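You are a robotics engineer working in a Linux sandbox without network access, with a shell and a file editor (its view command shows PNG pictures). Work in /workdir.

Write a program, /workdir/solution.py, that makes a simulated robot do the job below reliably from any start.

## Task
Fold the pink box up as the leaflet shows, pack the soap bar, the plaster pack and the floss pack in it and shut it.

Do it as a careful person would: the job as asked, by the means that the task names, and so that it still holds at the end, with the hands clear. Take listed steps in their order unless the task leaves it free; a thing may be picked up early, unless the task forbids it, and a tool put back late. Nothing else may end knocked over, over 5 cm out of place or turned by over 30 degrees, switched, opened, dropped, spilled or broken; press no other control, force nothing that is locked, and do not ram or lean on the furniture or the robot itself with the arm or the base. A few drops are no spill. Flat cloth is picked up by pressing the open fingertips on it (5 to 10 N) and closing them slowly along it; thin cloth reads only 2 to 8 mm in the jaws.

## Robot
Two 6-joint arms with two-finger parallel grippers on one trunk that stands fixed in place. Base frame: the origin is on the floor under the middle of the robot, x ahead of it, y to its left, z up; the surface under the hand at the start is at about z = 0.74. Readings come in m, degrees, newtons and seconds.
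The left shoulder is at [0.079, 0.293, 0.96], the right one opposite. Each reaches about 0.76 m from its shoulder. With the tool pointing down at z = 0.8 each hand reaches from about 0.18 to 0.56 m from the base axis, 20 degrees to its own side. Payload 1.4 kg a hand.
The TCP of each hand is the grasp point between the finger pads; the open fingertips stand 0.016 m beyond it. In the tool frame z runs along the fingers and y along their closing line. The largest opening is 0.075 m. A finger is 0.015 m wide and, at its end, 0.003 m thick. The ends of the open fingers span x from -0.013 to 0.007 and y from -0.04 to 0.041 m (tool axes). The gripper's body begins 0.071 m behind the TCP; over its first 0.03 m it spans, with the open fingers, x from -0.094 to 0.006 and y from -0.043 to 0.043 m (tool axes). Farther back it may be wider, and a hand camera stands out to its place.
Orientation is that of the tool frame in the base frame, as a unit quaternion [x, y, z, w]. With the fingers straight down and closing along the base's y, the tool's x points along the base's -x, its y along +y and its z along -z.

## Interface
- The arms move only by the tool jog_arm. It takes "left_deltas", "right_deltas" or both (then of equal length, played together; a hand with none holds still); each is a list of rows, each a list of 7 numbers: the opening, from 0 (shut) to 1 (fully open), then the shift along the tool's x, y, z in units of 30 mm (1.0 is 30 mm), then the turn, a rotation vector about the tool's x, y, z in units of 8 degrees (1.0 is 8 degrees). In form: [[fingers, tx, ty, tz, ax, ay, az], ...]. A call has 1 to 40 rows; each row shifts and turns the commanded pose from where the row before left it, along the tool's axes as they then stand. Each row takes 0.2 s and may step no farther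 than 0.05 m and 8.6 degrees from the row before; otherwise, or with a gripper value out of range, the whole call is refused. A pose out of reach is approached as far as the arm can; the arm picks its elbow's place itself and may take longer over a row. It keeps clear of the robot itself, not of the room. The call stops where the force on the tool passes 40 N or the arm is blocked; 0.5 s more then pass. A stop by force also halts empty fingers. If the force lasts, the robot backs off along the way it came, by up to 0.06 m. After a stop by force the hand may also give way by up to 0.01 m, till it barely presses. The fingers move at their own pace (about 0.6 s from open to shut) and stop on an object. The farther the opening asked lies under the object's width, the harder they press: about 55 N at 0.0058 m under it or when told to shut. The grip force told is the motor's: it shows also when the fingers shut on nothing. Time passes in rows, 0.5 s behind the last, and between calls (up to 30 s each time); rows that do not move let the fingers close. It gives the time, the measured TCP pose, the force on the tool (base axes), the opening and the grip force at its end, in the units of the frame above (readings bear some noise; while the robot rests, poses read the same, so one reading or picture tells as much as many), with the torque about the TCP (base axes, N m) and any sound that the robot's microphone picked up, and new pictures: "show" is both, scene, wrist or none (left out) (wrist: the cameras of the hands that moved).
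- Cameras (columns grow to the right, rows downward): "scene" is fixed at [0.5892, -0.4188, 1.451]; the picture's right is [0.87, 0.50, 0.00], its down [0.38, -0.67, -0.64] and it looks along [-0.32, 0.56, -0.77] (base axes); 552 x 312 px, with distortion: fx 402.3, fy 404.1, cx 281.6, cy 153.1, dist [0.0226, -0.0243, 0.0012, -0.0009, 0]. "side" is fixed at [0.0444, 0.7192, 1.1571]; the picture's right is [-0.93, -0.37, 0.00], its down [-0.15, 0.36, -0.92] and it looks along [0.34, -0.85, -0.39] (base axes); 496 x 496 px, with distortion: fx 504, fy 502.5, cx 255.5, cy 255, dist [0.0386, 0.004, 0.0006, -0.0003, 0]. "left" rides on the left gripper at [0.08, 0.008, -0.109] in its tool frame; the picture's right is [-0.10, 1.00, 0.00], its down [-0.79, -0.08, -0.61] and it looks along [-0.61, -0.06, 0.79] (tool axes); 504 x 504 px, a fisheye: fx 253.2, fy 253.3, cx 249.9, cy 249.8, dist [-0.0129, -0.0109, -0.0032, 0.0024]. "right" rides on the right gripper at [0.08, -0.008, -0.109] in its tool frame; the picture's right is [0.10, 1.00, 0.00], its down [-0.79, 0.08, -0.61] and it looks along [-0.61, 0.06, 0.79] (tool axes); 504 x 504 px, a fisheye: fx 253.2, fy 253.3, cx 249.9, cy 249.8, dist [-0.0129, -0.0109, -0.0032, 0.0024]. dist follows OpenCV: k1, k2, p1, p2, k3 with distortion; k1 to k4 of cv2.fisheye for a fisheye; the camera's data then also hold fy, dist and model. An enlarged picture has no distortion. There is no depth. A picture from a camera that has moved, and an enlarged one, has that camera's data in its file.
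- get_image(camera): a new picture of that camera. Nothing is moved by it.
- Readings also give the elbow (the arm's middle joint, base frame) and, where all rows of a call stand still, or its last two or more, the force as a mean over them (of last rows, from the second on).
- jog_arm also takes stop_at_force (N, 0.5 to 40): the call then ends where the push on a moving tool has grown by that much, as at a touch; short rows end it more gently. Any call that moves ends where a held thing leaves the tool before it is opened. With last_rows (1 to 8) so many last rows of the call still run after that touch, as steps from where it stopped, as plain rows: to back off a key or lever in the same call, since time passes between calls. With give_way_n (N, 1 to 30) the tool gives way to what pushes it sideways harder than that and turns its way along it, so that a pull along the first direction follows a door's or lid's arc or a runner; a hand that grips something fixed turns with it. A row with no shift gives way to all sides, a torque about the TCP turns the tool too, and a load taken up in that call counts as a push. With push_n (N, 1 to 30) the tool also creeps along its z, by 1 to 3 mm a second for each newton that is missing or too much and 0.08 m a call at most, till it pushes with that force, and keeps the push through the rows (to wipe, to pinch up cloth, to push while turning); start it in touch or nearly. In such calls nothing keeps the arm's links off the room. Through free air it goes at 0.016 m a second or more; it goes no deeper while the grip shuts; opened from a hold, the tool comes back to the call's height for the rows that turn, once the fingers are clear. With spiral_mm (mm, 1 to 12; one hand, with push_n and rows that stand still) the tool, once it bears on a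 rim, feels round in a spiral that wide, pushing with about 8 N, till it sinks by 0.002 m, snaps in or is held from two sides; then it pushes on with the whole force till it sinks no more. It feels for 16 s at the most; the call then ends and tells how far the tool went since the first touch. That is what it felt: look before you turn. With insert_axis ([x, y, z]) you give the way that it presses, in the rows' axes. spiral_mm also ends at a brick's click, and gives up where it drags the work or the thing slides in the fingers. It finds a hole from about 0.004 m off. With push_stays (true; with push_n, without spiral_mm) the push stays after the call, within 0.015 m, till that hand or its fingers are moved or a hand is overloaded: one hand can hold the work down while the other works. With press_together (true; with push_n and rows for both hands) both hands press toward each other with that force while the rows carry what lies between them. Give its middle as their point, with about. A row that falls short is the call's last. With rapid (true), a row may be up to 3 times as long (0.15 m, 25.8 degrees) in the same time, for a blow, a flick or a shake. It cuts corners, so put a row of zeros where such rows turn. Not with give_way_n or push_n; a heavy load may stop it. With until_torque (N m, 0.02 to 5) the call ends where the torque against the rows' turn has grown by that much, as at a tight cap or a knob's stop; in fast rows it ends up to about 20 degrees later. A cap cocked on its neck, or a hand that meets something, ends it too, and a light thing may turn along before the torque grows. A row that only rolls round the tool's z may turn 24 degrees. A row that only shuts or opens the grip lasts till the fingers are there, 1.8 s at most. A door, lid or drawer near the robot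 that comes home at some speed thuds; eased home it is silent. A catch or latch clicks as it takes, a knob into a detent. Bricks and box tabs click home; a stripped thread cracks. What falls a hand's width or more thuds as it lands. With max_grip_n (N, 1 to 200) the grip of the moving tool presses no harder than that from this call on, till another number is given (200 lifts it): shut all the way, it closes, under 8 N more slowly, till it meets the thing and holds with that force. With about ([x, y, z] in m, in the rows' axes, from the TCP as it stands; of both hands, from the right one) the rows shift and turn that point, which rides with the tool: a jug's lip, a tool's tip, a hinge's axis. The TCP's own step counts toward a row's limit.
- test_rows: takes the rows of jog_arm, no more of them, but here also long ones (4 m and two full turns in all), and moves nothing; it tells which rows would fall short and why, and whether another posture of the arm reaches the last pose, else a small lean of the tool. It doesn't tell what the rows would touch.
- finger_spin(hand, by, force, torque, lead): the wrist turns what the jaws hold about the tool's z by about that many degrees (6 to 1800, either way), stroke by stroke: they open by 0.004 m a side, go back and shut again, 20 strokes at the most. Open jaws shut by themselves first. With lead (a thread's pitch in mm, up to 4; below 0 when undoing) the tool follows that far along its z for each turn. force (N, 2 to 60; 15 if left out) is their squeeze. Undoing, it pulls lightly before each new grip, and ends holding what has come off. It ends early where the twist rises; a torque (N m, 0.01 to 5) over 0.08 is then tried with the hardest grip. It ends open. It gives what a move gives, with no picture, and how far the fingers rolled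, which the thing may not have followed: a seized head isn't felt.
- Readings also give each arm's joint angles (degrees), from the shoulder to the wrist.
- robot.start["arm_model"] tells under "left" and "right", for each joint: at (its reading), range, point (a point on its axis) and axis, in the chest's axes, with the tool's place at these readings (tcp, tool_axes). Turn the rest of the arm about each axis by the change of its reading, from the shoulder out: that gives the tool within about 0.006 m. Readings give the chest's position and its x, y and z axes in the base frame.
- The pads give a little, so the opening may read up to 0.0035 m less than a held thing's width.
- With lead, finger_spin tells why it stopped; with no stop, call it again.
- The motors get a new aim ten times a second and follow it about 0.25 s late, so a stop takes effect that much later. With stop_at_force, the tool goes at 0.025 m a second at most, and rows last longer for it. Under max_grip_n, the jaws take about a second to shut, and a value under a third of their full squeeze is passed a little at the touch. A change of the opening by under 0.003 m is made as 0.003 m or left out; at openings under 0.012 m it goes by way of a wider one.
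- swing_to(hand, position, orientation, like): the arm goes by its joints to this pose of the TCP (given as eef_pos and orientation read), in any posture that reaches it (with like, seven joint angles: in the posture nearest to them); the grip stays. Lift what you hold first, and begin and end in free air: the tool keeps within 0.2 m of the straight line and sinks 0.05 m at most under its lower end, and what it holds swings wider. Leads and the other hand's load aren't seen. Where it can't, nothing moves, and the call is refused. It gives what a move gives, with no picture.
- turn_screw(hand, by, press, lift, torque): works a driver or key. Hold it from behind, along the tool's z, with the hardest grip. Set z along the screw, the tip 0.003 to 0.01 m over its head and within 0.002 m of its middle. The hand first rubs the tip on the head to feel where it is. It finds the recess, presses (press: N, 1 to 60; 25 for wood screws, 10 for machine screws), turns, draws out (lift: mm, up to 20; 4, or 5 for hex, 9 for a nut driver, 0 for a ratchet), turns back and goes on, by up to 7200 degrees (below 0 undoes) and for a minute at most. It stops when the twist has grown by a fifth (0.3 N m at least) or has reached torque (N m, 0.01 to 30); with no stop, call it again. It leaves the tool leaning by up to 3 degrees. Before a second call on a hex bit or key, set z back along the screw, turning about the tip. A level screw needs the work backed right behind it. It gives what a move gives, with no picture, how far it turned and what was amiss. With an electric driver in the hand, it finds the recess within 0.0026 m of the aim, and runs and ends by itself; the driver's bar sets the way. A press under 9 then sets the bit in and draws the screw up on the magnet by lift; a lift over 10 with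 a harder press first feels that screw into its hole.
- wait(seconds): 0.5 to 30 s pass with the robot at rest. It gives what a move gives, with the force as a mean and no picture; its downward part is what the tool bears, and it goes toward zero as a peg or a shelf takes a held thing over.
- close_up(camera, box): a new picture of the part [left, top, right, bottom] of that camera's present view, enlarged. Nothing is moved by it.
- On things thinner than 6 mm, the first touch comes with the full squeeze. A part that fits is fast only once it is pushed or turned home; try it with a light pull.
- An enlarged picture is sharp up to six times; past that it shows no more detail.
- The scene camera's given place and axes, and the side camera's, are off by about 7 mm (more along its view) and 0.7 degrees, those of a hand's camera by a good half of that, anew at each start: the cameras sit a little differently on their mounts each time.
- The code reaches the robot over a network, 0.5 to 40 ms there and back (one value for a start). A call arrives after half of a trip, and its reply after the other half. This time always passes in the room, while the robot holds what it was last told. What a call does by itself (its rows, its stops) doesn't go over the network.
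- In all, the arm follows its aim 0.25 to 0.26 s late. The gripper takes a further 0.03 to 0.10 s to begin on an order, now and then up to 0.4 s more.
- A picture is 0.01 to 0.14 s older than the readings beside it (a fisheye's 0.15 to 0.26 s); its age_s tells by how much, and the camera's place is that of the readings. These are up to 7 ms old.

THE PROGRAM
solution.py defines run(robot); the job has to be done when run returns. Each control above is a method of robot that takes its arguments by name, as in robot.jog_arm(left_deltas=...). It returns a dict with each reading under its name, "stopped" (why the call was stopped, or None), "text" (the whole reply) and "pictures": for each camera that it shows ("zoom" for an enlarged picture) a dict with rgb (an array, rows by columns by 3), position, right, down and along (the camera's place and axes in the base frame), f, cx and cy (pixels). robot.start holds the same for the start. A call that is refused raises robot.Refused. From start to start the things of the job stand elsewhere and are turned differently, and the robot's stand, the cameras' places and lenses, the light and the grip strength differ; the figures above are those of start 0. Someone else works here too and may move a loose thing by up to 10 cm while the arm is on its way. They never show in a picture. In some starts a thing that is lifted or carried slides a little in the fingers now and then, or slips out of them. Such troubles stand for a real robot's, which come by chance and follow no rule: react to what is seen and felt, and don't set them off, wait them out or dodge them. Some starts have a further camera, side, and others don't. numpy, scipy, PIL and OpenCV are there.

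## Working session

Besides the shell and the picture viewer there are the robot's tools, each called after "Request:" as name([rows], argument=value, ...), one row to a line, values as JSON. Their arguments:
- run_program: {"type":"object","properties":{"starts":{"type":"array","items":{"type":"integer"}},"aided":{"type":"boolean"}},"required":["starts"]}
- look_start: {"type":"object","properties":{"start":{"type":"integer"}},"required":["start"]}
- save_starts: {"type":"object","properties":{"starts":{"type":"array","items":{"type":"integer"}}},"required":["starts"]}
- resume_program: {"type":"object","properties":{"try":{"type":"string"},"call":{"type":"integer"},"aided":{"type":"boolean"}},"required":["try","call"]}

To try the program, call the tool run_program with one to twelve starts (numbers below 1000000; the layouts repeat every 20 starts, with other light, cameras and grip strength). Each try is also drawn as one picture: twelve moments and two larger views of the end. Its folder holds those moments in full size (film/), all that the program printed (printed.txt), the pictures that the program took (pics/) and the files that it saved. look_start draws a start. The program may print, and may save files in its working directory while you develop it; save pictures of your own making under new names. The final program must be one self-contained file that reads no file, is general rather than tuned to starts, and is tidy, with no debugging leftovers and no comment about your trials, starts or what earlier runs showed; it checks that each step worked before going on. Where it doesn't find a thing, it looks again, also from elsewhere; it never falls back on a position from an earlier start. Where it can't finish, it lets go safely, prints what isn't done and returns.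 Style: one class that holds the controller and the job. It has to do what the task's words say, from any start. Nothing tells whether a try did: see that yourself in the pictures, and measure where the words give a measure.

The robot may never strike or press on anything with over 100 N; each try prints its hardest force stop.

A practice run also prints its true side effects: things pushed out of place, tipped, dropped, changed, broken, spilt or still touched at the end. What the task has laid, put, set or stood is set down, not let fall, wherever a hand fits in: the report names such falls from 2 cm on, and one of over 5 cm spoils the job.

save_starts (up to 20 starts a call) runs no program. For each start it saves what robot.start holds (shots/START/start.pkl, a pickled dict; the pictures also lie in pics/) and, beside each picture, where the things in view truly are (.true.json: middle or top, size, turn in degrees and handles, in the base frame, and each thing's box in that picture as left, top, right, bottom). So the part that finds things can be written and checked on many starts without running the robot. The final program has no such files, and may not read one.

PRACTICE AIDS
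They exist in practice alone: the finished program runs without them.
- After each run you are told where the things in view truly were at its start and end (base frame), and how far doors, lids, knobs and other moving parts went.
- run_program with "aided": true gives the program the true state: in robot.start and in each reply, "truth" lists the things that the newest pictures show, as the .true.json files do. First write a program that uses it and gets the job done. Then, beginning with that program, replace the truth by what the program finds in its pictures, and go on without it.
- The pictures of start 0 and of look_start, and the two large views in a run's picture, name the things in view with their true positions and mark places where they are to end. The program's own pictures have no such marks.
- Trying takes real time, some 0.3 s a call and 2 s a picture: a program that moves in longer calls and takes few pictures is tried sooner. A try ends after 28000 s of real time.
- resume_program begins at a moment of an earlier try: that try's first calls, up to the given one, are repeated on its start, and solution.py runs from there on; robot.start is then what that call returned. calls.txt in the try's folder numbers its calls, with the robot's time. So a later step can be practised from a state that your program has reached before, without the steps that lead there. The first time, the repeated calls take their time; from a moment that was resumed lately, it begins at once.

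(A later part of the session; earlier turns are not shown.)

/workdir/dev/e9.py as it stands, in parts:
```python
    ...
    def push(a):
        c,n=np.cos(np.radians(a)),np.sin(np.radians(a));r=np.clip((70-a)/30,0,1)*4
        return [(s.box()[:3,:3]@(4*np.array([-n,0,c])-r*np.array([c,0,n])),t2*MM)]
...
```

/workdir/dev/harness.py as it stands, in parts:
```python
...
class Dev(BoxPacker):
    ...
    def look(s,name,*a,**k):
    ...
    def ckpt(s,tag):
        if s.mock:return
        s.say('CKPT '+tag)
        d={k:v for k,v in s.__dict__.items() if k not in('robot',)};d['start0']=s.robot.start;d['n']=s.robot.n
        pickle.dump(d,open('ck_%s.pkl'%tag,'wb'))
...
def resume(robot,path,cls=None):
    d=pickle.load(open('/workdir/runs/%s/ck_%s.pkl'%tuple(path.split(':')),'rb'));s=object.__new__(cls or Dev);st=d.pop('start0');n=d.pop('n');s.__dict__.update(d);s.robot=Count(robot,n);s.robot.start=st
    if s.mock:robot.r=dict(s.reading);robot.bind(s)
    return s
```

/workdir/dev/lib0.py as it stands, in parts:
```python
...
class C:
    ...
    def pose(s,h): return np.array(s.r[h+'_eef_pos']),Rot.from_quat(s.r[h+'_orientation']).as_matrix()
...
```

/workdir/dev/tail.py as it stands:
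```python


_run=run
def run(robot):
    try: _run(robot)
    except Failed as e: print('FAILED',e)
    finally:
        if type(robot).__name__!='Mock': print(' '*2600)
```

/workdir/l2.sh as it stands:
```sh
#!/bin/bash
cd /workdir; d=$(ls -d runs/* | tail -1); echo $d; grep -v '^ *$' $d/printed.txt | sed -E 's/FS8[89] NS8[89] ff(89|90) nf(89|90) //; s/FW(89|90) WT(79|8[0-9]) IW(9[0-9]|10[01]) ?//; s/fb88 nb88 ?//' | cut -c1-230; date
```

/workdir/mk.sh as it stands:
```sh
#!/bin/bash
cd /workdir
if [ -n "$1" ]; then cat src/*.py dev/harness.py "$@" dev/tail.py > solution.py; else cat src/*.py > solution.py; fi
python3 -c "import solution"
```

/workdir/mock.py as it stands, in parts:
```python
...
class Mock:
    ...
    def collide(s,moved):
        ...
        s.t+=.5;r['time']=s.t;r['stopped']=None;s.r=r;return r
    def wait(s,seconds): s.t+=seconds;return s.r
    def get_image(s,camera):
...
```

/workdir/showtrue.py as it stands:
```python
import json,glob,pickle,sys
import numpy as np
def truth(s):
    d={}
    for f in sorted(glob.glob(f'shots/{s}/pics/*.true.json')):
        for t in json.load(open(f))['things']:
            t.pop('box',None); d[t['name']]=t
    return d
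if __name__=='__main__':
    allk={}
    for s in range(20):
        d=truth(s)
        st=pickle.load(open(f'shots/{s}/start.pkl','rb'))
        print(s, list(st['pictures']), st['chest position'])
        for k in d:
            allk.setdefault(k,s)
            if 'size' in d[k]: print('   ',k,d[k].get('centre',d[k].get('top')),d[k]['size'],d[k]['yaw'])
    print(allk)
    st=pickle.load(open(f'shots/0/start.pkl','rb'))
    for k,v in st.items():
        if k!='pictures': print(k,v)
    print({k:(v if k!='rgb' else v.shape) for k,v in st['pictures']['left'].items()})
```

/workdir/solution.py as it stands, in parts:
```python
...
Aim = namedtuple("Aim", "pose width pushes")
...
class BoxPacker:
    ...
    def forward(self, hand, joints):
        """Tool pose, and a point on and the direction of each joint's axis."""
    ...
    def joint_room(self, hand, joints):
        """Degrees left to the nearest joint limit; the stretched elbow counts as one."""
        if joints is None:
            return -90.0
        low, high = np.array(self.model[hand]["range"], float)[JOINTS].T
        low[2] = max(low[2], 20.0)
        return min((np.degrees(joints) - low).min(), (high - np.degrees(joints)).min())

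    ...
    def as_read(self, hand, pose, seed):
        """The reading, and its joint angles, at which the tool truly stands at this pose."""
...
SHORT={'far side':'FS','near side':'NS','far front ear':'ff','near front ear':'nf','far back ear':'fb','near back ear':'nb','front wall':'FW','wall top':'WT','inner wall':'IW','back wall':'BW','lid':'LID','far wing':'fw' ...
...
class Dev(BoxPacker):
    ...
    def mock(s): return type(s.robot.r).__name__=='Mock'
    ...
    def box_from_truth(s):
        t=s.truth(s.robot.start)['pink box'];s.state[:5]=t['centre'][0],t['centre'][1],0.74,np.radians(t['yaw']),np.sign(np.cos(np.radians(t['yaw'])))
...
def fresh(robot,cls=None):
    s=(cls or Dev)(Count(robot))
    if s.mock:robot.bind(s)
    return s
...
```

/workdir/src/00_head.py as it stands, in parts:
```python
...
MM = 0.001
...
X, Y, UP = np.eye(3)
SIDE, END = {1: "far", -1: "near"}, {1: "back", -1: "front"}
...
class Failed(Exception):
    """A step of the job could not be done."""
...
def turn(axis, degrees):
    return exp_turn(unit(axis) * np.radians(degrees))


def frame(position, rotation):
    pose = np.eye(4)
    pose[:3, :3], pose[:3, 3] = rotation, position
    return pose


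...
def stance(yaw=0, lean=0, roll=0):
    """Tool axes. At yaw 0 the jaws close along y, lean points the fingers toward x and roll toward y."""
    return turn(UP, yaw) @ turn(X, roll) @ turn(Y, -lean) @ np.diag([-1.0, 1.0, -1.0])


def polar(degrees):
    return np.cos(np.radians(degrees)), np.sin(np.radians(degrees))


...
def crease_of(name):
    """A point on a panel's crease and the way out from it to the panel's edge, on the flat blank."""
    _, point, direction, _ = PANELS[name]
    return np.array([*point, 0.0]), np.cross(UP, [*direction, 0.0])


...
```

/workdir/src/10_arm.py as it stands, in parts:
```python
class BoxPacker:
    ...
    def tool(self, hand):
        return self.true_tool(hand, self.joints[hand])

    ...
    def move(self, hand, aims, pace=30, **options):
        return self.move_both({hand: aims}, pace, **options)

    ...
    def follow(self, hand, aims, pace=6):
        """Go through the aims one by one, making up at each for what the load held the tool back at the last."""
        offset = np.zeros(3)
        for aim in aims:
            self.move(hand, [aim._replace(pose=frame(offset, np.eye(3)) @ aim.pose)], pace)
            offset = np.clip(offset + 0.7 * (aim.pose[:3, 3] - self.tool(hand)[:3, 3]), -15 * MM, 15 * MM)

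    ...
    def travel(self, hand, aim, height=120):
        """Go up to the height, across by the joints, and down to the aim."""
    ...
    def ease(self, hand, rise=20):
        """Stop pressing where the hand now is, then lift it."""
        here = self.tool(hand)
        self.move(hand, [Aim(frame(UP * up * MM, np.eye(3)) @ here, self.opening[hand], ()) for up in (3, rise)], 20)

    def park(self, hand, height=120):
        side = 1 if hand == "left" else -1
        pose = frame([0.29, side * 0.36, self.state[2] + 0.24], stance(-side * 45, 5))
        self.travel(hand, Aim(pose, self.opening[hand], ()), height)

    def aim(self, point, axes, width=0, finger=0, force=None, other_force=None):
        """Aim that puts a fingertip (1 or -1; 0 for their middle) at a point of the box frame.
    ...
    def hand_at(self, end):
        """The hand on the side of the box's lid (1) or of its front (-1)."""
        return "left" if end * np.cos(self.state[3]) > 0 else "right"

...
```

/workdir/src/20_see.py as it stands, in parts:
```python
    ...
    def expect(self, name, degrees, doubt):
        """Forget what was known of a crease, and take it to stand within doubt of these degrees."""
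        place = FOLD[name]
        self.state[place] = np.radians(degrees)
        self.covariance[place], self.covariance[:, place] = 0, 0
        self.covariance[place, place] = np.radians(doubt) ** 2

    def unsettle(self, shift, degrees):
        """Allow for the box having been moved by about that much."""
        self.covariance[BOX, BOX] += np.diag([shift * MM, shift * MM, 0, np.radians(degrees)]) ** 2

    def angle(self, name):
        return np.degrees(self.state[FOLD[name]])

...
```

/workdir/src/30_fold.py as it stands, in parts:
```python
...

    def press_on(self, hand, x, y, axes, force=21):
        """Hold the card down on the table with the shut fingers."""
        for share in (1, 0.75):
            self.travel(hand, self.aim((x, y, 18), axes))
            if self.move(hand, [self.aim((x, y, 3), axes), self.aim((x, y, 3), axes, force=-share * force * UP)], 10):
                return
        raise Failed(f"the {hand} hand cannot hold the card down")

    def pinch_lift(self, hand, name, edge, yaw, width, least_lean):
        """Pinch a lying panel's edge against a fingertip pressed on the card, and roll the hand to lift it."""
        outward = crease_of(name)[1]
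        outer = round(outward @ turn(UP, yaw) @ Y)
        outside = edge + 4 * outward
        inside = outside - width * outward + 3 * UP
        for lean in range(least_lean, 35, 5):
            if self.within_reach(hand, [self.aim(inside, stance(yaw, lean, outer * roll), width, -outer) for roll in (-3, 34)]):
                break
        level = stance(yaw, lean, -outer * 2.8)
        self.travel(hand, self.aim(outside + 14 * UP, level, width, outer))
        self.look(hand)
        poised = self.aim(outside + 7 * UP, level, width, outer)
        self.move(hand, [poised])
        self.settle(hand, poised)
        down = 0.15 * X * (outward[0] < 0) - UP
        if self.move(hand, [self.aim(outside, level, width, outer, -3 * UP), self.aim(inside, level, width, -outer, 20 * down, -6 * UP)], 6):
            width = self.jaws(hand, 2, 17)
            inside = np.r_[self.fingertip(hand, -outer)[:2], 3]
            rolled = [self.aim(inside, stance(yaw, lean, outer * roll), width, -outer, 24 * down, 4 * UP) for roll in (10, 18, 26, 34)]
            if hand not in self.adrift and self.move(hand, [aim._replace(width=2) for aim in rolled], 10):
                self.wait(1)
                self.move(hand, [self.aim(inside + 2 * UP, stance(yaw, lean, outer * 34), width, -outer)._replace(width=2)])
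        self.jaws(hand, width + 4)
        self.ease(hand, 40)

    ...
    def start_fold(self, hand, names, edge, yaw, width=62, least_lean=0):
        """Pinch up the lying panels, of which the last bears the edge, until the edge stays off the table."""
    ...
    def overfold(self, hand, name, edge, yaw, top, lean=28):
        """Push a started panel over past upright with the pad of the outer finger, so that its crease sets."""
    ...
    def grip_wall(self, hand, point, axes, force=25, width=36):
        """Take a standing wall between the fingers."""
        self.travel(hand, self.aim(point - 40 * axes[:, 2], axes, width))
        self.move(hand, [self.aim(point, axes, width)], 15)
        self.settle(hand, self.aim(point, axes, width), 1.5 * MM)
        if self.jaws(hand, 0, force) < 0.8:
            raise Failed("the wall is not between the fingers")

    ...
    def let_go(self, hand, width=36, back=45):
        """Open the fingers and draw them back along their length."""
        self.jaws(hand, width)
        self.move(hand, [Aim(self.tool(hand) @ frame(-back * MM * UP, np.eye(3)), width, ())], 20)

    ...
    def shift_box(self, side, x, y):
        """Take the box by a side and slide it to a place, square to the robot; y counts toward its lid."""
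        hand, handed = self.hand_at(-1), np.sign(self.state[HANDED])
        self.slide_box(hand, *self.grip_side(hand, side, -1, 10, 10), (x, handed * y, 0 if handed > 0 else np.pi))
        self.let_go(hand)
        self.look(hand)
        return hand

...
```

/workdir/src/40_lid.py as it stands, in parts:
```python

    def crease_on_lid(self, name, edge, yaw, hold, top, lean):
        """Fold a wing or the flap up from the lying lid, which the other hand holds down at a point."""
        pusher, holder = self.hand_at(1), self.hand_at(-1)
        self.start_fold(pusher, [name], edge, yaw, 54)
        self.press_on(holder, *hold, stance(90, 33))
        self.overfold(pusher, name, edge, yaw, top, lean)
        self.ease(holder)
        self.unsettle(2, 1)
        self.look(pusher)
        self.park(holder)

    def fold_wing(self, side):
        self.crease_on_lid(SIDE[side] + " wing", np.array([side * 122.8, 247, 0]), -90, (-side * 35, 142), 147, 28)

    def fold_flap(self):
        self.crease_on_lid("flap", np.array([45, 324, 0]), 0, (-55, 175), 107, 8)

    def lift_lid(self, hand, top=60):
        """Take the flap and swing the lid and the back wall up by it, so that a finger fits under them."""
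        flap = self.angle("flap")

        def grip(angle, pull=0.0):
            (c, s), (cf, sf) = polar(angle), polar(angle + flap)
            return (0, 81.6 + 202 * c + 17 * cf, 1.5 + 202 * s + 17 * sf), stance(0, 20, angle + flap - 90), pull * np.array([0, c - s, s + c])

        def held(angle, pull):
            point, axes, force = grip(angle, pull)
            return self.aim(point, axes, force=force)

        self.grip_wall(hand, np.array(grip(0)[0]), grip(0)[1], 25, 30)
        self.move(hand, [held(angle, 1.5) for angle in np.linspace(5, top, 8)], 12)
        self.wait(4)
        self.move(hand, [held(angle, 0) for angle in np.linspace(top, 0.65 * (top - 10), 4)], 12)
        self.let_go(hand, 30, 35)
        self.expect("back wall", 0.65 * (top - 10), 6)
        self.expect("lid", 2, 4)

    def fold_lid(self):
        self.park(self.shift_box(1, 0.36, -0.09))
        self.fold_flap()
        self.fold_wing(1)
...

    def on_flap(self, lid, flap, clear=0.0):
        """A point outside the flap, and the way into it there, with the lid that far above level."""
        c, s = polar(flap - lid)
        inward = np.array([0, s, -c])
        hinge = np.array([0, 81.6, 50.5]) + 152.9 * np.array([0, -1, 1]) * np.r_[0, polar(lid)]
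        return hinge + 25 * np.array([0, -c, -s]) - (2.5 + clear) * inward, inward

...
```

```bash
cd /workdir && cat dev/m.py && python3 - <<'E'
import re
p='src/40_lid.py';s=open(p).read()
a=s.index('    def crease_on_lid');b=s.index('    def on_flap')
new='''    def crease_on_lid(self, name, edge, yaw, hold, top, lean):
        """Fold a wing or the flap up from the lying lid, which the other hand holds down in line with the push."""
        pusher, holder = self.hand_at(1), self.hand_at(-1)
        self.start_fold(pusher, [name], edge, yaw, 54)
        self.travel(pusher, self.aim(edge + 45 * UP, stance(yaw, lean), 54, round(crease_of(name)[1] @ turn(UP, yaw) @ Y)), 50)
        self.press_on(holder, *hold, stance(0, 5, 38))
        self.overfold(pusher, name, edge, yaw, top, lean)
        self.ease(holder)
        self.unsettle(2, 1)
        self.look(pusher)
        self.park(holder)

    def fold_wing(self, side):
        self.crease_on_lid(SIDE[side] + " wing", np.array([side * 122.8, 238, 0]), -90, (-side * 40, 212), 156, 30)

    def fold_flap(self):
        self.crease_on_lid("flap", np.array([0, 324, 0]), 0, (0, 185), 110, 8)

    def raise_back(self, top=88):
        """Take the flap and swing the lid and the back wall up by it, while the other hand holds the base down."""
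        lifter, holder = self.hand_at(1), self.hand_at(-1)
        flap = self.angle("flap")

        def grip(angle):
            (c, s), (cf, sf) = polar(angle), polar(angle + flap)
            return np.array([0, 81.6 + 202 * c + 17 * cf, 1.5 + 202 * s + 17 * sf]), stance(0, 20, angle + flap - 90)

        def held(angle, pull):
            c, s = polar(angle)
            return self.aim(*grip(angle), force=pull * np.array([0, c, s]) + min(pull, 1) * np.array([0, -s, c]))

        self.press_on(holder, 0, 15, stance(90, 33), 18)
        self.grip_wall(lifter, *grip(0), 25, 30)
        self.move(lifter, [held(angle, 1.5 + angle / 25) for angle in np.linspace(5, top, 10)], 12)
        self.wait(5)
        rest = 0.65 * (top - 18)
        self.move(lifter, [held(angle, 0) for angle in np.linspace(top, rest, 4)], 12)
        self.let_go(lifter, 30, 35)
        self.expect("back wall", rest, 6)
        self.expect("lid", 2, 4)
        self.ease(holder, 70)
        self.unsettle(2, 1)
        self.look(holder)

    def fold_lid(self):
        self.park(self.shift_box(1, 0.36, -0.09))
        self.fold_flap()
        self.fold_wing(1)
        self.park(self.hand_at(1))
        self.park(self.shift_box(1, 0.38, -0.09))
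        self.fold_wing(-1)

    def behind_wall(self, angle, roll, width=0, push=0.0):
        """Aim that sets the lower fingertip against the outside of the back wall when that stands at the angle."""
        c, s = polar(angle)
        point = np.array([0, 81.6 + 41 * c + 3 * s, 1.5 + 41 * s - 3 * c])
        return self.aim(point, stance(0, 10, roll), width, 1, push * np.array([0, -s, 0.5 * c]))

'''
open(p,'w').write(s[:a]+new+s[b:])
E
cat > dev/a2.py <<'E'
def run(robot):
    s=resume(robot,'041_start9:front');s.verbose=1;s.finger=1;s.adrift={'right'}
    s.fold_lid();s.park('left');s.shift_box(1,.365,-.04);s.ckpt('lid');s.verbose=2
    s.raise_back();s.ckpt('back')
E
./mk.sh dev/a2.py && time python3 mock.py 9
```

```text
def run(robot):
    s=fresh(robot);s.box_from_truth();s.state[[0,1,3]]=.365,-.035,0
    for k in SHORT:
        if 'ear' in k or 'side' in k or k in('front wall','wall top','inner wall'):s.expect(k,90,1)
    s.folded=lambda *a:np.array([0,0,20])
    s.park('left');s.park('right');s.fold_lid();s.park('left');s.shift_box(1,.365,-.04);s.raise_back();s.shut()
start 9Traceback (most recent call last):
  File "/workdir/mock.py", line 97, in <module>
    m=Mock(int(a),'-' not in sys.argv);print('start',a);S.run(m);m.report();print('  mock time %.0f'%m.t)
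                                                        ~~~~~^^^
  File "/workdir/solution.py", line 1130, in run
    try: _run(robot)
         ~~~~^^^^^^^
  File "/workdir/solution.py", line 1124, in run
    s.fold_lid();s.park('left');s.shift_box(1,.365,-.04);s.ckpt('lid');s.verbose=2
    ~~~~~~~~~~^^
  File "/workdir/solution.py", line 987, in fold_lid
    self.park(self.shift_box(1, 0.36, -0.09))
              ~~~~~~~~~~~~~~^^^^^^^^^^^^^^^^
  File "/workdir/solution.py", line 838, in shift_box
    self.slide_box(hand, *self.grip_side(hand, side, -1, 10, 10), (x, handed * y, 0 if handed > 0 else np.pi))
                          ~~~~~~~~~~~~~~^^^^^^^^^^^^^^^^^^^^^^^^
  File "/workdir/solution.py", line 810, in grip_side
    self.grip_wall(hand, point, axes)
    ~~~~~~~~~~~~~~^^^^^^^^^^^^^^^^^^^
  File "/workdir/solution.py", line 802, in grip_wall
    self.travel(hand, self.aim(point - 40 * axes[:, 2], axes, width))
    ~~~~~~~~~~~^^^^^^^^^^^^^^^^^^^^^^^^^^^^^^^^^^^^^^^^^^^^^^^^^^^^^^
  File "/workdir/solution.py", line 473, in travel
    self.swing(hand, start)
    ~~~~~~~~~~^^^^^^^^^^^^^
  File "/workdir/solution.py", line 408, in swing
    self.take_reading(self.robot.swing_to(hand=hand, position=pose[:3, 3].tolist(), like=np.insert(np.degrees(joints), 2, 0).tolist(),
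                      ~~~~~~~~~~~~~~~~~~~^^^^^^^^^^^^^^^^^^^^^^^^^^^^^^^^^^^^^^^^^^^^^^^^^^^^^^^^^^^^^^^^^^^^^^^^^^^^^^^^^^^^^^^^^^^^^
                                          orientation=Rotation.from_matrix(pose[:3, :3]).as_quat().tolist()))
                                          ^^^^^^^^^^^^^^^^^^^^^^^^^^^^^^^^^^^^^^^^^^^^^^^^^^^^^^^^^^^^^^^^^^
  File "/workdir/solution.py", line 1112, in f
    s.n+=1;return getattr(s.r,k)(**kw)
                  ~~~~~~~^^^^^^^
AttributeError: 'Mock' object has no attribute 'swing_to'

real	0m0.631s
user	0m0.581s
sys	0m0.056s
```

```bash
cd /workdir && python3 - <<'E'
s=open('mock.py').read()
s=s.replace("    def wait(s,seconds)","""    def swing_to(s,hand,position,orientation,like):
        import solution as S
        h=hand;s.P[h]=S.frame(position,Rot.from_quat(orientation).as_matrix());s.q[h]=np.radians(like)[S.JOINTS];r=dict(s.r)
        r[h+'_eef_pos']=position;r[h+'_orientation']=orientation;r[h+'_joint angles']=like;s.r=r;return r
    def wait(s,seconds)""")
open('mock.py','w').write(s)
E
./mk.sh dev/m.py && time python3 mock.py 9
```

```text
start 9
FAILED the left arm cannot reach [0.4 0.1 1. ]
  near: t=78 overfold: hands / rightbody 6
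  near: t=74 press_on: hands / leftroot-1 -1
  near: t=94 crease_on_lid: hands / leftroot-1 12
  near: t=95 park: hands / leftroot-1 4
  near: t=118 jaws: near wing / leftmid1 2
  near: t=132 press_on: far wing / rightmid-1 -5
  near: t=150 crease_on_lid: far wing / rightmid-1 -3
  mock time 173
real	0m7.709s
user	0m7.749s
sys	0m0.067s
```

```bash
cd /workdir && cat > dev/st.py <<'E'
"""static checks: from st import *"""
import sys;sys.path.insert(0,'/workdir')
import numpy as np,mock,solution as S
from solution import *
def job(x=.365,y=-.04,yaw=0,n=9,**ang):
    m=mock.Mock(n);s=S.fresh(m);s.box_from_truth();s.state[[0,1,3]]=x,y,np.radians(yaw);s.state[4]=np.sign(np.cos(np.radians(yaw)))
    inv={v:k for k,v in S.SHORT.items()}
    for k,v in ang.items():s.expect(inv[k],v,1)
    s.m=m;return s
TRAY=dict(FS=89,NS=89,ff=90,nf=90,fb=88,nb=88,FW=90,WT=81,IW=99)
def q(s,h,aim):
    foot=s.forward(h,s.joints[h])[1][0];pose=aim.pose
    b=np.arctan2(pose[1,3]-foot[1],pose[0,3]-foot[0]);tw=(b-np.arctan2(-pose[1,0],-pose[0,0])+np.pi)%(2*np.pi)-np.pi;sd=1 if h=='right' else -1
    return s.as_read(h,pose,[sd*b,.6,1.6,.6,1.6,sd*tw])[1]
def chk(s,skip=(),**aims):
    m=s.m;m.worst={};out=[]
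    for h in S.HANDS:
        if h not in aims:
            sd=1 if h=='left' else -1;a=Aim(frame([0.29,sd*.36,.98],stance(-sd*45,5)),0,())
        else:a=aims[h]
        j=q(s,h,a)
        if j is None:return '%s unreachable'%h
        m.q[h]=j;m.w[h]=a.width
        if h in aims:out.append('%s room %.0f'%(h[0],s.joint_room(h,j)))
    m.collide(list(aims))
    return ' '.join(out+['%s/%s %.0f'%(k[1],v[1],v[0]) for k,v in m.worst.items() if k[1] not in skip])
E
cat > /tmp/t.py <<'E'
import sys;sys.path.insert(0,'/workdir/dev')
from st import *
s=job(**TRAY,fw=93,nw=93,FL=64)
print(np.array(s.model['left']['range']))
flap=64
for lean in (0,20,35,50):
  for angle in (0,40,60,70,80,90):
    (c,sn),(cf,sf)=polar(angle),polar(angle+flap)
    a=s.aim([0,81.6+202*c+17*cf,1.5+202*sn+17*sf],stance(0,lean,angle+flap-90));s.expect('back wall',angle,1)
    j=q(s,'left',a)
    print(lean,angle,None if j is None else np.degrees(j).round(),chk(s,left=a,right=s.aim((0,15,3),stance(90,33))))
E
python3 /tmp/t.py
```

```text
[[-148.  173.]
 [ -88.  118.]
 [   0.    0.]
 [   2.  175.]
 [ -88.   88.]
 [   2.  178.]
 [-118.  118.]]
0 0 [ -5.  37. 112.  34.  64.  -6.] l room 54 r room 60
0 40 [ 23.  28.  88.  69. 103.  24.] l room 19 r room 60
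0 60 [ 37.  49.  52. 102. 116.  43.] l room -14 r room 60
0 70 None left unreachable
0 80 None left unreachable
0 90 None left unreachable
20 0 [ -7.  23. 137.   1.  63.   3.] l room 38 r room 60
20 40 [ 28.  11. 111.  46. 111.  23.] l room 42 r room 60
20 60 [ 43.  31.  80.  78. 128.  40.] l room 10 r room 60
20 70 [ 49.  47.  56.  99. 133.  50.] l room -11 r room 60 hands/arms -7
20 80 None left unreachable
20 90 None left unreachable
35 0 [ -7.  19. 154. -28.  65.  10.] l room 21 r room 60
35 40 [ 32.  -0. 127.  28. 118.  21.] l room 48 r room 60
35 60 [ 48.  19.  98.  59. 137.  35.] l room 29 r room 60
35 70 [ 54.  34.  79.  79. 143.  45.] l room 9 r room 60 hands/arms -20
35 80 [ 58.  53.  51. 104. 147.  55.] l room -16 r room 60 hands/arms -61
35 90 None left unreachable
50 0 [ -5.  29. 167. -68.  70.  17.] l room 8 r room 60 table/leftcam 6 flap/leftmid-1 -2
50 40 [ 36.  -9. 143.   6. 125.  17.] l room 32 r room 60 flap/leftmid-1 -2
50 60 [ 52.   9. 117.  35. 146.  26.] l room 32 r room 60 flap/leftmid-1 -2
50 70 [ 57.  22. 100.  54. 152.  33.] l room 26 r room 60 hands/arms -6 flap/leftmid1 -2
50 80 [ 61.  38.  79.  77. 157.  44.] l room 11 r room 60 hands/arms -44 flap/leftmid-1 -2
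50 90 [ 65.  58.  50. 106. 160.  56.] l room -18 r room 60 hands/arms -76 flap/leftmid-1 -2
```

```bash
cd /workdir && cat > /tmp/t.py <<'E'
import sys;sys.path.insert(0,'/workdir/dev')
from st import *
def pad(s,name,edge,yaw,lean,angle):
    point,outward=crease_of(name);length=(edge-point)@outward;hinge=edge-length*outward
    outer,axes=round(outward@turn(UP,yaw)@Y),stance(yaw,lean);c,sn=polar(angle)
    p=hinge+(1.5+length*c)*outward+max(length*sn-9,3)*UP if angle<=90 else hinge+((length-9)*c+1.5*sn)*outward+(1.5+(length-9)*sn-1.5*c)*UP
    s.expect(name,angle,1);return s.aim(p,axes,length+14,outer)
for side,X in((1,.36),(-1,.38)):
  name=SIDE[side]+' wing'
  for hy,hx,roll,yaw in((212,40,38,0),(200,40,38,0),(200,30,42,0),(200,40,38,-25),(200,40,38,25),(190,25,40,0)):
    s=job(X,-.09,**TRAY,FL=64,fw=93*(side<0))
    print(side,hy,hx,roll,yaw,[chk(s,left=pad(s,name,np.array([side*122.8,238,0]),-90,30,a),right=s.aim((-side*hx,hy,3),stance(yaw,0,roll))) for a in(20,90,156)])
s=job(.36,-.09,**TRAY)
for hy in(185,195):print([chk(s,left=pad(s,'flap',np.array([0,324,0]),0,8,a),right=s.aim((0,hy,3),stance(0,0,40))) for a in(20,90,110)])
s=job(**TRAY,fw=93,nw=93,FL=64,BW=90,LID=10)
for roll in(-60,-68,-75,-82):
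  for lean in (0,10,25):
    print(roll,lean,[chk(s,left=s.aim(p,stance(0,lean,roll),w,-1),right=s.aim((0,15,3),stance(90,33))) for p,w in(((0,300,50),24),((0,82,68),30))])
E
python3 /tmp/t.py
```

```text
1 212 40 38 0 ['l room 44 r room 62 hands/leftroot-1 7', 'l room 46 r room 62 hands/rightbody 17', 'l room 48 r room 62 hands/rightbody 14']
1 200 40 38 0 ['l room 44 r room 62 hands/leftroot-1 16', 'l room 46 r room 62 hands/rightbody 26', 'l room 48 r room 62 hands/rightbody 22']
1 200 30 42 0 ['l room 44 r room 58 hands/rightbody 22', 'l room 46 r room 58', 'l room 48 r room 58 hands/rightbody 27']
1 200 40 38 -25 ['l room 44 r room 41', 'l room 46 r room 41', 'l room 48 r room 41 hands/leftroot-1 26']
1 200 40 38 25 ['l room 44 r room 52 hands/leftroot-1 -9', 'l room 46 r room 52 hands/rightbody 2', 'l room 48 r room 52 hands/rightbody -6']
1 190 25 40 0 ['l room 44 r room 59 hands/rightbody 27', 'l room 46 r room 59', 'l room 48 r room 59']
-1 212 40 38 0 ['l room 30 r room 48 far wing/rightmid-1 -7', 'l room 41 r room 48 far wing/rightmid-1 -7', 'l room 47 r room 48 hands/rightbody 14 far wing/rightmid-1 -7']
-1 200 40 38 0 ['l room 30 r room 51 far wing/rightmid-1 -5', 'l room 41 r room 51 far wing/rightmid-1 -5', 'l room 47 r room 51 hands/rightbody 22 far wing/rightmid-1 -5']
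-1 200 30 42 0 ['l room 30 r room 55 far wing/rightmid-1 0', 'l room 41 r room 55 far wing/rightmid-1 0', 'l room 47 r room 55 hands/rightbody 27 far wing/rightmid-1 0']
-1 200 40 38 -25 ['l room 30 r room 49 hands/leftroot1 16 far side/rightbody -3 far back ear/rightbody -1', 'l room 41 r room 49 hands/rightcam 25 far side/rightbody -3 far back ear/rightbody -1', 'l room 47 r room 49 hands/rightbody 16 far side/rightbody -3 far back ear/rightbody -1']
-1 200 40 38 25 ['right unreachable', 'right unreachable', 'right unreachable']
-1 190 25 40 0 ['l room 30 r room 57', 'l room 41 r room 57', 'l room 47 r room 57']
['l room 54 r room 58', 'l room 59 r room 58', 'l room 59 r room 58 hands/rightbody 24']
['l room 54 r room 58', 'l room 59 r room 58 hands/rightbody 24', 'l room 59 r room 58 hands/rightbody 17']
-60 0 ['l room 28 r room 60', 'l room 31 r room 60']
-60 10 ['l room 29 r room 60', 'l room 37 r room 60']
-60 25 ['l room 25 r room 60', 'l room 28 r room 60']
-68 0 ['l room 17 r room 60', 'l room 24 r room 60']
-68 10 ['l room 23 r room 60', 'l room 30 r room 60']
-68 25 ['l room 18 r room 60', 'l room 15 r room 60']
-75 0 ['l room 5 r room 60', 'l room 17 r room 60']
-75 10 ['l room 18 r room 60', 'l room 25 r room 60']
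-75 25 ['l room 12 r room 60', 'l room -0 r room 60']
-82 0 ['l room -10 r room 60 table/leftbody 6', 'l room 13 r room 60']
-82 10 ['l room 5 r room 60 table/leftbody 6', 'l room 7 r room 60']
-82 25 ['l room 6 r room 60 table/leftbody 5', 'l room -15 r room 60 hands/lefttip-1 30']
```

```bash
cd /workdir && python3 - <<'E'
p='src/40_lid.py';s=open(p).read()
new='''
    def crease_on_lid(self, name, edge, yaw, top, lean):
        """Fold a wing or the flap up from the lying lid, which the other hand holds down in line with the push."""
        pusher, holder = self.hand_at(1), self.hand_at(-1)
        self.start_fold(pusher, [name], edge, yaw, 54)
        self.press_on(holder, 0, 187, stance(0, 0, 40))
        self.overfold(pusher, name, edge, yaw, top, lean)
        self.ease(holder)
        self.unsettle(2, 1)
        self.look(pusher)
        self.park(holder)

    def fold_wing(self, side):
        self.crease_on_lid(SIDE[side] + " wing", np.array([side * 122.8, 228, 0]), -90, 156, 30)

    def fold_flap(self):
        self.crease_on_lid("flap", np.array([0, 324, 0]), 0, 110, 8)

    def fold_lid(self):
        self.park(self.shift_box(1, 0.36, -0.09))
        self.fold_flap()
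        self.fold_wing(1)
        self.park(self.hand_at(1))
        self.park(self.shift_box(1, 0.38, -0.09))
        self.fold_wing(-1)

    def lift_lid(self, hand, top=60):
        """Take the flap and swing the lid and the back wall up by it, so that a finger fits under them."""
        flap = self.angle("flap")

        def grip(angle):
            (c, s), (cf, sf) = polar(angle), polar(angle + flap)
            return np.array([0, 81.6 + 202 * c + 17 * cf, 1.5 + 202 * s + 17 * sf]), stance(0, 20, angle + flap - 90)

        def held(angle, pull):
            c, s = polar(angle)
            return self.aim(*grip(angle), force=pull * np.array([0, c - s, s + c]))

        self.grip_wall(hand, *grip(0), 25, 30)
        self.move(hand, [held(angle, 1.5) for angle in np.linspace(5, top, 8)], 12)
        self.wait(4)
        self.move(hand, [held(angle, 0) for angle in np.linspace(top, 0.65 * (top - 20), 4)], 12)
        self.let_go(hand, 30, 35)
        self.expect("back wall", 0.65 * (top - 25), 6)
        self.expect("lid", 0, 3)

    def behind_lid(self, angle, radius, width, push=0.0, roll=-68):
        """Aim that sets the upper fingertip behind the lid, at an angle and a radius about the back wall's crease."""
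        c, s = polar(angle)
        point = np.array([0, 81.6 + radius * c + 3 * s, 1.5 + radius * s - 3 * c])
        return self.aim(point, stance(0, 10, roll), width, -1, push * np.array([0, -s, 0.5 * c]))

    def raise_back(self):
        """Stand the back wall up, with the lid on it, while the other hand holds the base down."""
        lifter, holder = self.hand_at(1), self.hand_at(-1)
        self.press_on(holder, 0, 15, stance(90, 33), 18)
        self.lift_lid(lifter)
        self.travel(lifter, self.behind_lid(14, 255, 26), 150)
        path = (14, 178), (30, 178), (46, 170), (48, 110), (52, 72)
        self.move(lifter, [self.behind_lid(angle, radius, 26) for angle, radius in path], 12)
        self.follow(lifter, [self.behind_lid(angle, 66, 26, 3) for angle in (65, 78, 90, 96, 96)])
        self.wait(5)
        self.move(lifter, [self.behind_lid(angle, radius, 26) for angle, radius in ((85, 66), (60, 68), (40, 85), (20, 255))], 15)
        self.expect("back wall", 48, 6)
        self.expect("lid", 2, 5)
        self.ease(holder, 70)
        self.unsettle(3, 2)
        self.look(holder)

    def behind_wall(self, angle, roll, width=0, push=0.0):
        """Aim that sets the lower fingertip against the outside of the back wall when that stands at the angle."""
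        c, s = polar(angle)
        point = np.array([0, 81.6 + 41 * c + 3 * s, 1.5 + 41 * s - 3 * c])
        return self.aim(point, stance(0, 10, roll), width, 1, push * np.array([0, -s, 0.5 * c]))

'''
open(p,'w').write(new+s[s.index('    def on_flap'):])
E
./mk.sh dev/m.py && python3 mock.py 9; cat > dev/a2.py <<'E'
def run(robot):
    s=resume(robot,'041_start9:front');s.verbose=1;s.finger=1;s.adrift={'right'}
    s.fold_lid();s.park('left');s.shift_box(1,.365,-.04);s.ckpt('lid');s.verbose=2;s.finger=-1;s.split=True
    s.raise_back();s.ckpt('back')
E
./mk.sh dev/a2.py
```

```text
start 9
  near: t=72 press_on: hands / rightmid1 1
  near: t=76 overfold: hands / rightbody 21
  near: t=92 crease_on_lid: hands / rightbody 27
  near: t=93 park: hands / leftroot-1 8
  near: t=116 jaws: near wing / leftmid1 2
  near: t=195 raise_back: flap / leftmotor -29
  near: t=204 raise_back: lid / leftmotor -17
  near: t=204 raise_back: far wing / leftroot-1 -5
  near: t=196 raise_back: near wing / leftstalk -6
  near: t=226 shut: lid / leftmotor -30
  near: t=237 shut: far wing / leftroot1 -5
  near: t=226 shut: flap / leftmotor -28
  near: t=226 shut: near wing / leftstalk -4
  mock time 242
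```

```bash
cd /workdir && python3 - <<'E'
p='src/30_fold.py';s=open(p).read()
old=s[s.index('    def press_on'):s.index('    def pinch_lift')]
new='''    def press_on(self, hand, x, y, axes, force=21):
        """Hold the card down on the table with the shut fingers."""
        point = np.array([x, y, 3])
        for share in (1, 0.75):
            self.travel(hand, self.aim(point - 55 * axes[:, 2], axes))
            self.move(hand, [self.aim(point - 12 * axes[:, 2], axes)], 20)
            if self.move(hand, [self.aim(point, axes), self.aim(point, axes, force=-share * force * UP)], 10):
                return
        raise Failed(f"the {hand} hand cannot hold the card down")

'''
s=s.replace(old,new)
open(p,'w').write(s)
p='src/10_arm.py';s=open(p).read()
s=s.replace('''    def park(self''','''    def withdraw(self, hand, back=55):
        """Stop pressing, and draw the fingers back along their length."""
        here = frame(3 * MM * UP, np.eye(3)) @ self.tool(hand)
        self.move(hand, [Aim(here @ frame(-way * MM * UP, np.eye(3)), self.opening[hand], ()) for way in (0, back)], 20)

    def park(self''')
open(p,'w').write(s)
p='src/40_lid.py';s=open(p).read()
s=s.replace("        self.ease(holder)\n","        self.withdraw(holder)\n")
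open(p,'w').write(s)
E
./mk.sh dev/m.py && python3 mock.py 9 | grep hands; ./mk.sh dev/a2.py
```

```text
  near: t=77 overfold: hands / rightbody 21
  near: t=72 press_on: hands / rightbody 29
  near: t=93 withdraw: hands / rightbody 30
```

Request:
resume_program(try="041_start9", call=229, aided=true)

```text
start 9: the program ran to its end; ended at 706 s after 188 calls; force stops 0; side effects: none; picture: runs/046_start9/film.png
truly, at the start (base frame, m): pink box middle [0.413, -0.05, 0.741], turned 0.0 degrees; soap bar middle [0.602, 0.194, 0.75], turned -98.0 degrees; pink box inside top [0.413, -0.048, 0.743], turned 0.0 degrees; plaster pack middle [0.596, 0.064, 0.749], turned -96.0 degrees; floss pack middle [0.607, -0.034, 0.749], turned -93.0 degrees; pink box left lid wing middle [0.312, 0.16, 0.741], turned to 0.0 degrees (shut 90.0, open 0.0); pink box left side middle [0.302, -0.05, 0.741], turned to 0.0 degrees (shut 90.0, open 0.0); pink box lid middle [0.413, 0.157, 0.741], turned to 0.0 degrees (shut 90.0, open 0.0); pink box left front ear middle [0.302, -0.158, 0.741], turned to -0.0 degrees (shut 90.0, open 0.0); pink box lid flap middle [0.412, 0.254, 0.741], turned to 0.0 degrees (shut 90.0, open 0.0); pink box front wall middle [0.413, -0.156, 0.741], turned to -0.0 degrees (shut 90.0, open 0.0); pink box back wall middle [0.413, 0.056, 0.741], turned to -0.0 degrees (shut 90.0, open 0.0); pink box left back ear middle [0.302, 0.056, 0.741], turned to 0.0 degrees (shut 90.0, open 0.0); pink box wall top middle [0.413, -0.184, 0.741], turned to -0.0 degrees (shut 90.0, open 0.0); pink box inner wall middle [0.413, -0.212, 0.741], turned to 0.0 degrees (shut 90.0, open 0.0); pink box right lid wing middle [0.513, 0.161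, 0.741], turned to 0.0 degrees (shut 90.0, open 0.0)
truly, at the end (base frame, m): pink box middle [0.366, -0.047, 0.741], turned -1.0 degrees; soap bar middle [0.602, 0.194, 0.75], turned -98.0 degrees; pink box inside top [0.366, -0.045, 0.743], turned -1.0 degrees; plaster pack middle [0.596, 0.064, 0.749], turned -96.0 degrees; floss pack middle [0.607, -0.034, 0.749], turned -93.0 degrees; pink box wall top middle [0.365, -0.125, 0.791], turned to 79.0 degrees (shut 90.0, open 0.0); pink box inner wall middle [0.365, -0.122, 0.768], turned to 100.0 degrees (shut 90.0, open 0.0); pink box front wall middle [0.365, -0.129, 0.766], turned to 89.5 degrees (shut 90.0, open 0.0); pink box left side middle [0.279, -0.045, 0.766], turned to 88.7 degrees (shut 90.0, open 0.0); pink box right side middle [0.452, -0.048, 0.766], turned to 91.5 degrees (shut 90.0, open 0.0); pink box left back ear middle [0.308, 0.031, 0.767], turned to 92.8 degrees (shut 90.0, open 0.0); pink box right back ear middle [0.426, 0.027, 0.765], turned to 96.3 degrees (shut 90.0, open 0.0); pink box back wall middle [0.368, 0.053, 0.758], turned to 41.9 degrees (shut 90.0, open 0.0); pink box lid flap middle [0.37, 0.18, 0.896], turned to 60.1 degrees (shut 90.0, open 0.0); pink box lid middle [0.369, 0.128, 0.826], turned to 0.2 degrees (shut 90.0, open 0.0); pink box left lid wing middle [0.288, 0.119, 0.842], turned to 91.9 degrees (shut 90.0, open 0.0)
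truly, parts that move: pink box left lid wing turns from 90 (shut) to 0 (open) degrees: 0 at the start, 0 to 157 on the way, 91.9 at the end; pink box left side turns from 90 (shut) to 0 (open) degrees: 0 at the start, 0 to 88.8 on the way, 88.7 at the end; pink box lid turns from 90 (shut) to 0 (open) degrees: 0 at the start, -0.3 to 11.8 on the way, 0.2 at the end; pink box left front ear turns from 90 (shut) to 0 (open) degrees: -0 at the start, -0 to 89.6 on the way, 89.6 at the end; pink box lid flap turns from 90 (shut) to 0 (open) degrees: 0 at the start, 0 to 107.3 on the way, 60.1 at the end; pink box front wall turns from 90 (shut) to 0 (open) degrees: -0 at the start, -0 to 89.5 on the way, 89.5 at the end; pink box back wall turns from 90 (shut) to 0 (open) degrees: -0 at the start, -0.1 to 90.8 on the way, 41.9 at the end; pink box left back ear turns from 90 (shut) to 0 (open) degrees: 0 at the start, 0 to 96.8 on the way, 92.8 at the end
```

```bash
cd /workdir && ./l2.sh | grep -v '^   look.*\(pinch\|overfold\)' | cut -c1-170
```

```text
runs/046_start9
   look #240 right shift_box: err[0.4 2.4 0. ] 0.4 nb-7 hand[-1.  -1.1 -0.8]
   look #256 left start_fold: err[0.  7.4 0. ] 0.6 hand[-0.2 -0.  -0.1]
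   look #271 left crease_on_lid: err[-1.   7.2  0. ] 0.7 hand[-0.1  0.1 -0.4]
   look #285 left start_fold: err[-0.1  7.   0. ] 0.8 hand[ 0.3 -0.   0.5]
   look #305 left crease_on_lid: err[-0.2  6.   0. ] 0.7 fw-6 hand[-0.2  0.3 -0.4]
   look #315 right shift_box: err[0.2 4.7 0. ] 0.5 hand[-0.7 -0.8 -0.6]
   look #330 left start_fold: err[-1.5  5.8  0. ] 0.4 nw-2 hand[-1.   0.5 -0.5]
   look #350 left crease_on_lid: err[-2.   5.8  0. ] 1.2 hand[-0.6  0.6 -0.8]
   look #360 right shift_box: err[0.3 5.2 0. ] 0.9 hand[-0.8 -0.9 -0.9]
632.1 #360 CKPT lid: box(366 -48 -1.0 t0) FS92 NS89 ff90 nf90 fw94 nw92 FL61
633.0 #361 press_on: R[ 97.8 -14.3 100.7] w36.3 g0 F[-2  0  0] box(366 -48 -1.0 t0) FS92 NS89 ff90 nf90 fw94 nw92 FL61
634.2 #362 press_on: R[ 58.6 -11.2 102.2] w0.0 g38 F[1 0 0] box(366 -48 -1.0 t0) FS92 NS89 ff90 nf90 fw94 nw92 FL61
635.0 #363 press_on: R[ 31.7 -11.8 103. ] w0.0 g38 F[1 2 0] box(366 -48 -1.0 t0) FS92 NS89 ff90 nf90 fw94 nw92 FL61
635.7 #364 press_on: R[  1.  -15.3 104. ] w0.0 g38 F[0 0 1] box(366 -48 -1.0 t0) FS92 NS89 ff90 nf90 fw94 nw92 FL61
636.6 #365 press_on: R[  0.3 -14.7  49.6] w0.0 g38 F[0 0 2] box(366 -48 -1.0 t0) FS92 NS89 ff90 nf90 fw94 nw92 FL61
637.8 #366 press_on: R[-0.9  7.  13.5] w0.0 g37 F[-1 -1  1] box(366 -48 -1.0 t0) FS92 NS89 ff90 nf90 fw94 nw92 FL61
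638.7 #367 press_on: R[ 0.4 14.7  6.4] w0.0 g38 F[ 0 -1  2] box(366 -47 -1.0 t0) FS92 NS89 ff90 nf90 fw94 nw92 FL61
641.1 #368 press_on: R[-0.2 10.9  4.1] w0.0 g37 F[-2 -1 23] box(366 -47 -1.0 t0) FS92 NS89 ff90 nf90 fw94 nw92 FL61
641.9 #369 grip_wall: L[-96.7 381.3 224.9] w55.0 g0 F[ 0 -1  1] box(366 -47 -1.0 t0) FS92 NS89 ff90 nf90 fw94 nw92 FL61
642.8 #370 grip_wall: L[-63.5 366.6 188.4] w30.4 g0 F[1 0 0] box(366 -47 -1.0 t0) FS92 NS89 ff90 nf90 fw94 nw92 FL61
643.8 #371 grip_wall: L[-42.2 342.7 157.4] w30.4 g0 F[-1  0  0] box(366 -47 -1.0 t0) FS92 NS89 ff90 nf90 fw94 nw92 FL61
644.7 #372 grip_wall: L[-26.9 318.8 132.2] w30.4 g0 F[-1 -1 -1] box(366 -47 -1.0 t0) FS92 NS89 ff90 nf90 fw94 nw92 FL61
645.6 #373 grip_wall: L[-13.  296.2 115.4] w30.4 g0 F[0 0 2] box(366 -47 -1.0 t0) FS92 NS89 ff90 nf90 fw94 nw92 FL61
646.6 #374 grip_wall: L[-12.  297.   60.1] w30.4 g0 F[0 0 0] box(366 -47 -1.0 t0) FS92 NS89 ff90 nf90 fw94 nw92 FL61
647.7 #375 grip_wall: L[ -0.5 277.9  25.1] w30.4 g0 F[-2  0  1] box(366 -47 -1.0 t0) FS92 NS89 ff90 nf90 fw94 nw92 FL61
648.4 #376 grip_wall: L[  0.7 278.8  23.8] w30.4 g0 F[ 0 -1 -1] box(366 -47 -1.0 t0) FS92 NS89 ff90 nf90 fw94 nw92 FL61
651.1 #377 jaws: L[  1.2 291.5  16.6] w2.3 g28 F[0 0 0] box(366 -47 -1.0 t0) FS92 NS89 ff90 nf90 fw94 nw92 FL61
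652.0 #378 lift_lid: L[  1.6 290.4  34.1] w2.3 g28 F[ 1 -1 -2] box(366 -47 -1.0 t0) FS92 NS89 ff90 nf90 BW3 LID2 fw94 nw92 FL60
653.1 #379 lift_lid: L[  1.8 284.4  61.5] w2.3 g28 F[ 0 -1 -1] box(366 -47 -1.0 t0) FS92 NS89 ff90 nf90 BW8 LID6 fw94 nw92 FL59
654.2 #380 lift_lid: L[  2.  272.9  88.6] w2.3 g27 F[ 0  0 -1] box(366 -47 -1.0 t0) FS92 NS89 ff90 nf90 BW14 LID10 fw94 nw92 FL58
655.4 #381 lift_lid: L[  2.5 259.2 114.6] w2.3 g28 F[ 0  1 -2] box(366 -47 -1.0 t0) FS92 NS89 ff90 nf90 BW20 LID12 fw94 nw92 FL57
656.5 #382 lift_lid: L[  2.7 239.4 140.3] w2.3 g28 F[ 0  0 -3] box(366 -47 -1.0 t0) FS92 NS89 ff90 nf90 BW30 LID12 fw94 nw92 FL55
657.6 #383 lift_lid: L[  3.2 217.6 160.9] w2.3 g28 F[ 2  0 -1] box(366 -47 -1.0 t0) FS92 NS89 ff90 nf90 BW38 LID12 fw94 nw92 FL55
658.8 #384 lift_lid: L[  3.4 195.3 178.1] w2.3 g28 F[ 1  2 -2] box(366 -47 -1.0 t0) FS92 NS89 ff90 nf90 BW46 LID12 fw94 nw92 FL55
659.9 #385 lift_lid: L[  2.6 173.3 190.6] w2.3 g28 F[ 0  3 -1] box(366 -47 -1.0 t0) FS92 NS89 ff90 nf90 BW53 LID12 fw94 nw92 FL56
665.1 #387 lift_lid: L[  2.6 172.1 191.3] w2.3 g28 F[1 0 1] box(366 -47 -1.0 t0) FS92 NS89 ff90 nf90 BW54 LID11 fw94 nw92 FL56
666.5 #388 lift_lid: L[  3.4 209.4 169. ] w2.3 g28 F[ 3 -1  0] box(366 -47 -1.0 t0) FS92 NS89 ff90 nf90 BW45 LID7 fw94 nw92 FL59
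667.8 #389 lift_lid: L[  2.6 239.  141.2] w2.3 g28 F[ 1 -1  0] box(366 -47 -1.0 t0) FS92 NS89 ff90 nf90 BW36 LID4 fw94 nw92 FL59
669.1 #390 lift_lid: L[  1.6 264.1 107. ] w2.3 g28 F[1 1 1] box(366 -47 -1.0 t0) FS92 NS89 ff90 nf90 BW26 LID1 fw94 nw92 FL61
670.1 #391 jaws: L[  1.5 249.5 107.6] w30.4 g0 F[0 0 0] box(366 -47 -1.0 t0) FS92 NS89 ff90 nf90 BW21 fw94 nw92 FL61
671.0 #392 let_go: L[-12.  249.8 138. ] w30.4 g0 F[0 0 0] box(366 -47 -1.0 t0) FS92 NS89 ff90 nf90 BW21 fw94 nw92 FL61
671.8 #393 raise_back: L[-11.9 249.4 138.1] w30.4 g0 F[0 0 0] box(366 -47 -1.0 t0) FS92 NS89 ff90 nf90 BW21 fw94 nw92 FL61
672.7 #394 raise_back: L[-27.  263.6 125.5] w27.4 g0 F[-1  0  0] box(366 -47 -1.0 t0) FS92 NS89 ff90 nf90 BW21 fw94 nw92 FL61
673.7 #395 raise_back: L[-37.  274.3 124.3] w27.4 g0 F[-2  0  0] box(366 -47 -1.0 t0) FS92 NS89 ff90 nf90 BW21 fw94 nw92 FL61
674.6 #396 raise_back: L[-37.2 284.2 131.8] w27.4 g0 F[-1 -1  1] box(366 -47 -1.0 t0) FS92 NS89 ff90 nf90 BW21 fw94 nw92 FL61
675.8 #397 raise_back: L[-22.9 301.4 144.4] w27.4 g0 F[-2 -1  0] box(366 -47 -1.0 t0) FS92 NS89 ff90 nf90 BW21 fw94 nw92 FL61
676.9 #398 raise_back: L[ -0.6 328.5 157.1] w27.4 g0 F[ 0 -1 -1] box(366 -47 -1.0 t0) FS92 NS89 ff90 nf90 BW21 fw94 nw92 FL61
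678.0 #399 raise_back: L[ -1.7 327.4  62.4] w27.4 g0 F[-1 -2  0] box(366 -47 -1.0 t0) FS92 NS89 ff90 nf90 BW21 fw94 nw92 FL61
680.0 #400 raise_back: L[  0.6 255.8  42.2] w27.4 g0 F[0 0 0] box(366 -47 -1.0 t0) FS92 NS89 ff90 nf90 BW21 fw94 nw92 FL61
681.5 #401 raise_back: L[  0.7 236.9  86.5] w27.4 g0 F[1 1 0] box(366 -47 -1.0 t0) FS92 NS89 ff90 nf90 BW29 LID1 fw94 nw92 FL61
683.0 #402 raise_back: L[  1.1 202.5 120.2] w27.4 g0 F[0 2 0] box(366 -47 -1.0 t0) FS92 NS89 ff90 nf90 BW43 LID5 fw94 nw92 FL61
684.8 #403 raise_back: L[  2.5 158.7  82.6] w27.4 g0 F[0 1 1] box(366 -47 -1.0 t0) FS92 NS89 ff90 nf90 BW46 LID5 fw94 nw92 FL61
686.1 #404 raise_back: L[  3.2 131.3  58.4] w27.4 g0 F[1 2 0] box(366 -47 -1.0 t0) FS92 NS89 ff90 nf90 BW50 LID4 fw94 nw92 FL61
687.4 #405 raise_back: L[  0.8 111.3  62.6] w27.4 g0 F[ 1  2 -1] box(366 -47 -1.0 t0) FS92 NS89 ff90 nf90 fb89 nb88 BW66 LID4 fw94 nw92 FL61
688.5 #406 raise_back: L[-0.4 96.9 65.3] w27.4 g0 F[ 2  2 -2] box(366 -47 -1.0 t0) FS92 NS89 ff90 nf90 fb89 nb89 BW79 LID4 fw94 nw92 FL61
689.7 #407 raise_back: L[-1.9 84.  67.6] w27.4 g0 F[0 2 0] box(366 -47 -1.0 t0) FS92 NS89 ff90 nf90 fb90 nb90 BW90 LID5 fw94 nw92 FL61
690.6 #408 raise_back: L[ 2.2 81.8 68.2] w27.1 g0 F[0 7 2] box(366 -47 -1.0 t0) FS92 NS89 ff90 nf90 fb91 nb91 BW91 LID8 fw94 nw92 FL61
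691.3 #409 raise_back: L[ 3.8 81.5 68.7] w27.1 g0 F[0 8 1] box(366 -47 -1.0 t0) FS92 NS89 ff90 nf90 fb94 nb93 BW91 LID7 fw94 nw92 FL61
697.9 #411 raise_back: L[-1.5 90.4 63.5] w27.4 g0 F[ 1  1 -1] box(366 -47 -1.0 t0) FS92 NS89 ff90 nf90 fb96 nb93 BW86 LID3 fw94 nw92 FL61
698.8 #412 raise_back: L[ -0.4 118.5  57.6] w27.4 g0 F[ 0  0 -1] box(366 -47 -1.0 t0) FS92 NS89 ff90 nf90 fb96 nb93 BW61 LID1 fw94 nw92 FL61
699.9 #413 raise_back: L[  0.3 148.2  54. ] w27.4 g0 F[0 0 0] box(366 -47 -1.0 t0) FS92 NS89 ff90 nf90 fb96 nb93 BW42 fw94 nw92 FL61
703.1 #414 raise_back: L[  1.4 319.8  89.2] w27.4 g0 F[ 1  1 -1] box(366 -47 -1.0 t0) FS92 NS89 ff90 nf90 fb96 nb93 BW42 fw94 nw92 FL60
704.6 #415 raise_back: R[ 0.3 13.7  6.8] w0.0 g38 F[0 0 0] box(366 -47 -1.0 t0) FS92 NS89 ff90 nf90 fb96 nb93 BW42 fw94 nw92 FL60
705.9 #416 raise_back: R[-2.  11.5 71.9] w0.0 g37 F[-1  0 -1] box(366 -47 -1.0 t0) FS92 NS89 ff90 nf90 fb96 nb93 BW42 fw94 nw92 FL60
   look #417 right raise_back: err[-0.6  5.7  0. ] 1.1 fb-9 nb-5 BW-2 LID+2 hand[-0.4 -0.6 -1.1]
705.9 #417 CKPT back: box(366 -47 -1.0 t0) FS92 NS89 ff90 nf90 fb96 nb93 BW42 fw94 nw92 FL60
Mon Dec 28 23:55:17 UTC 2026
```

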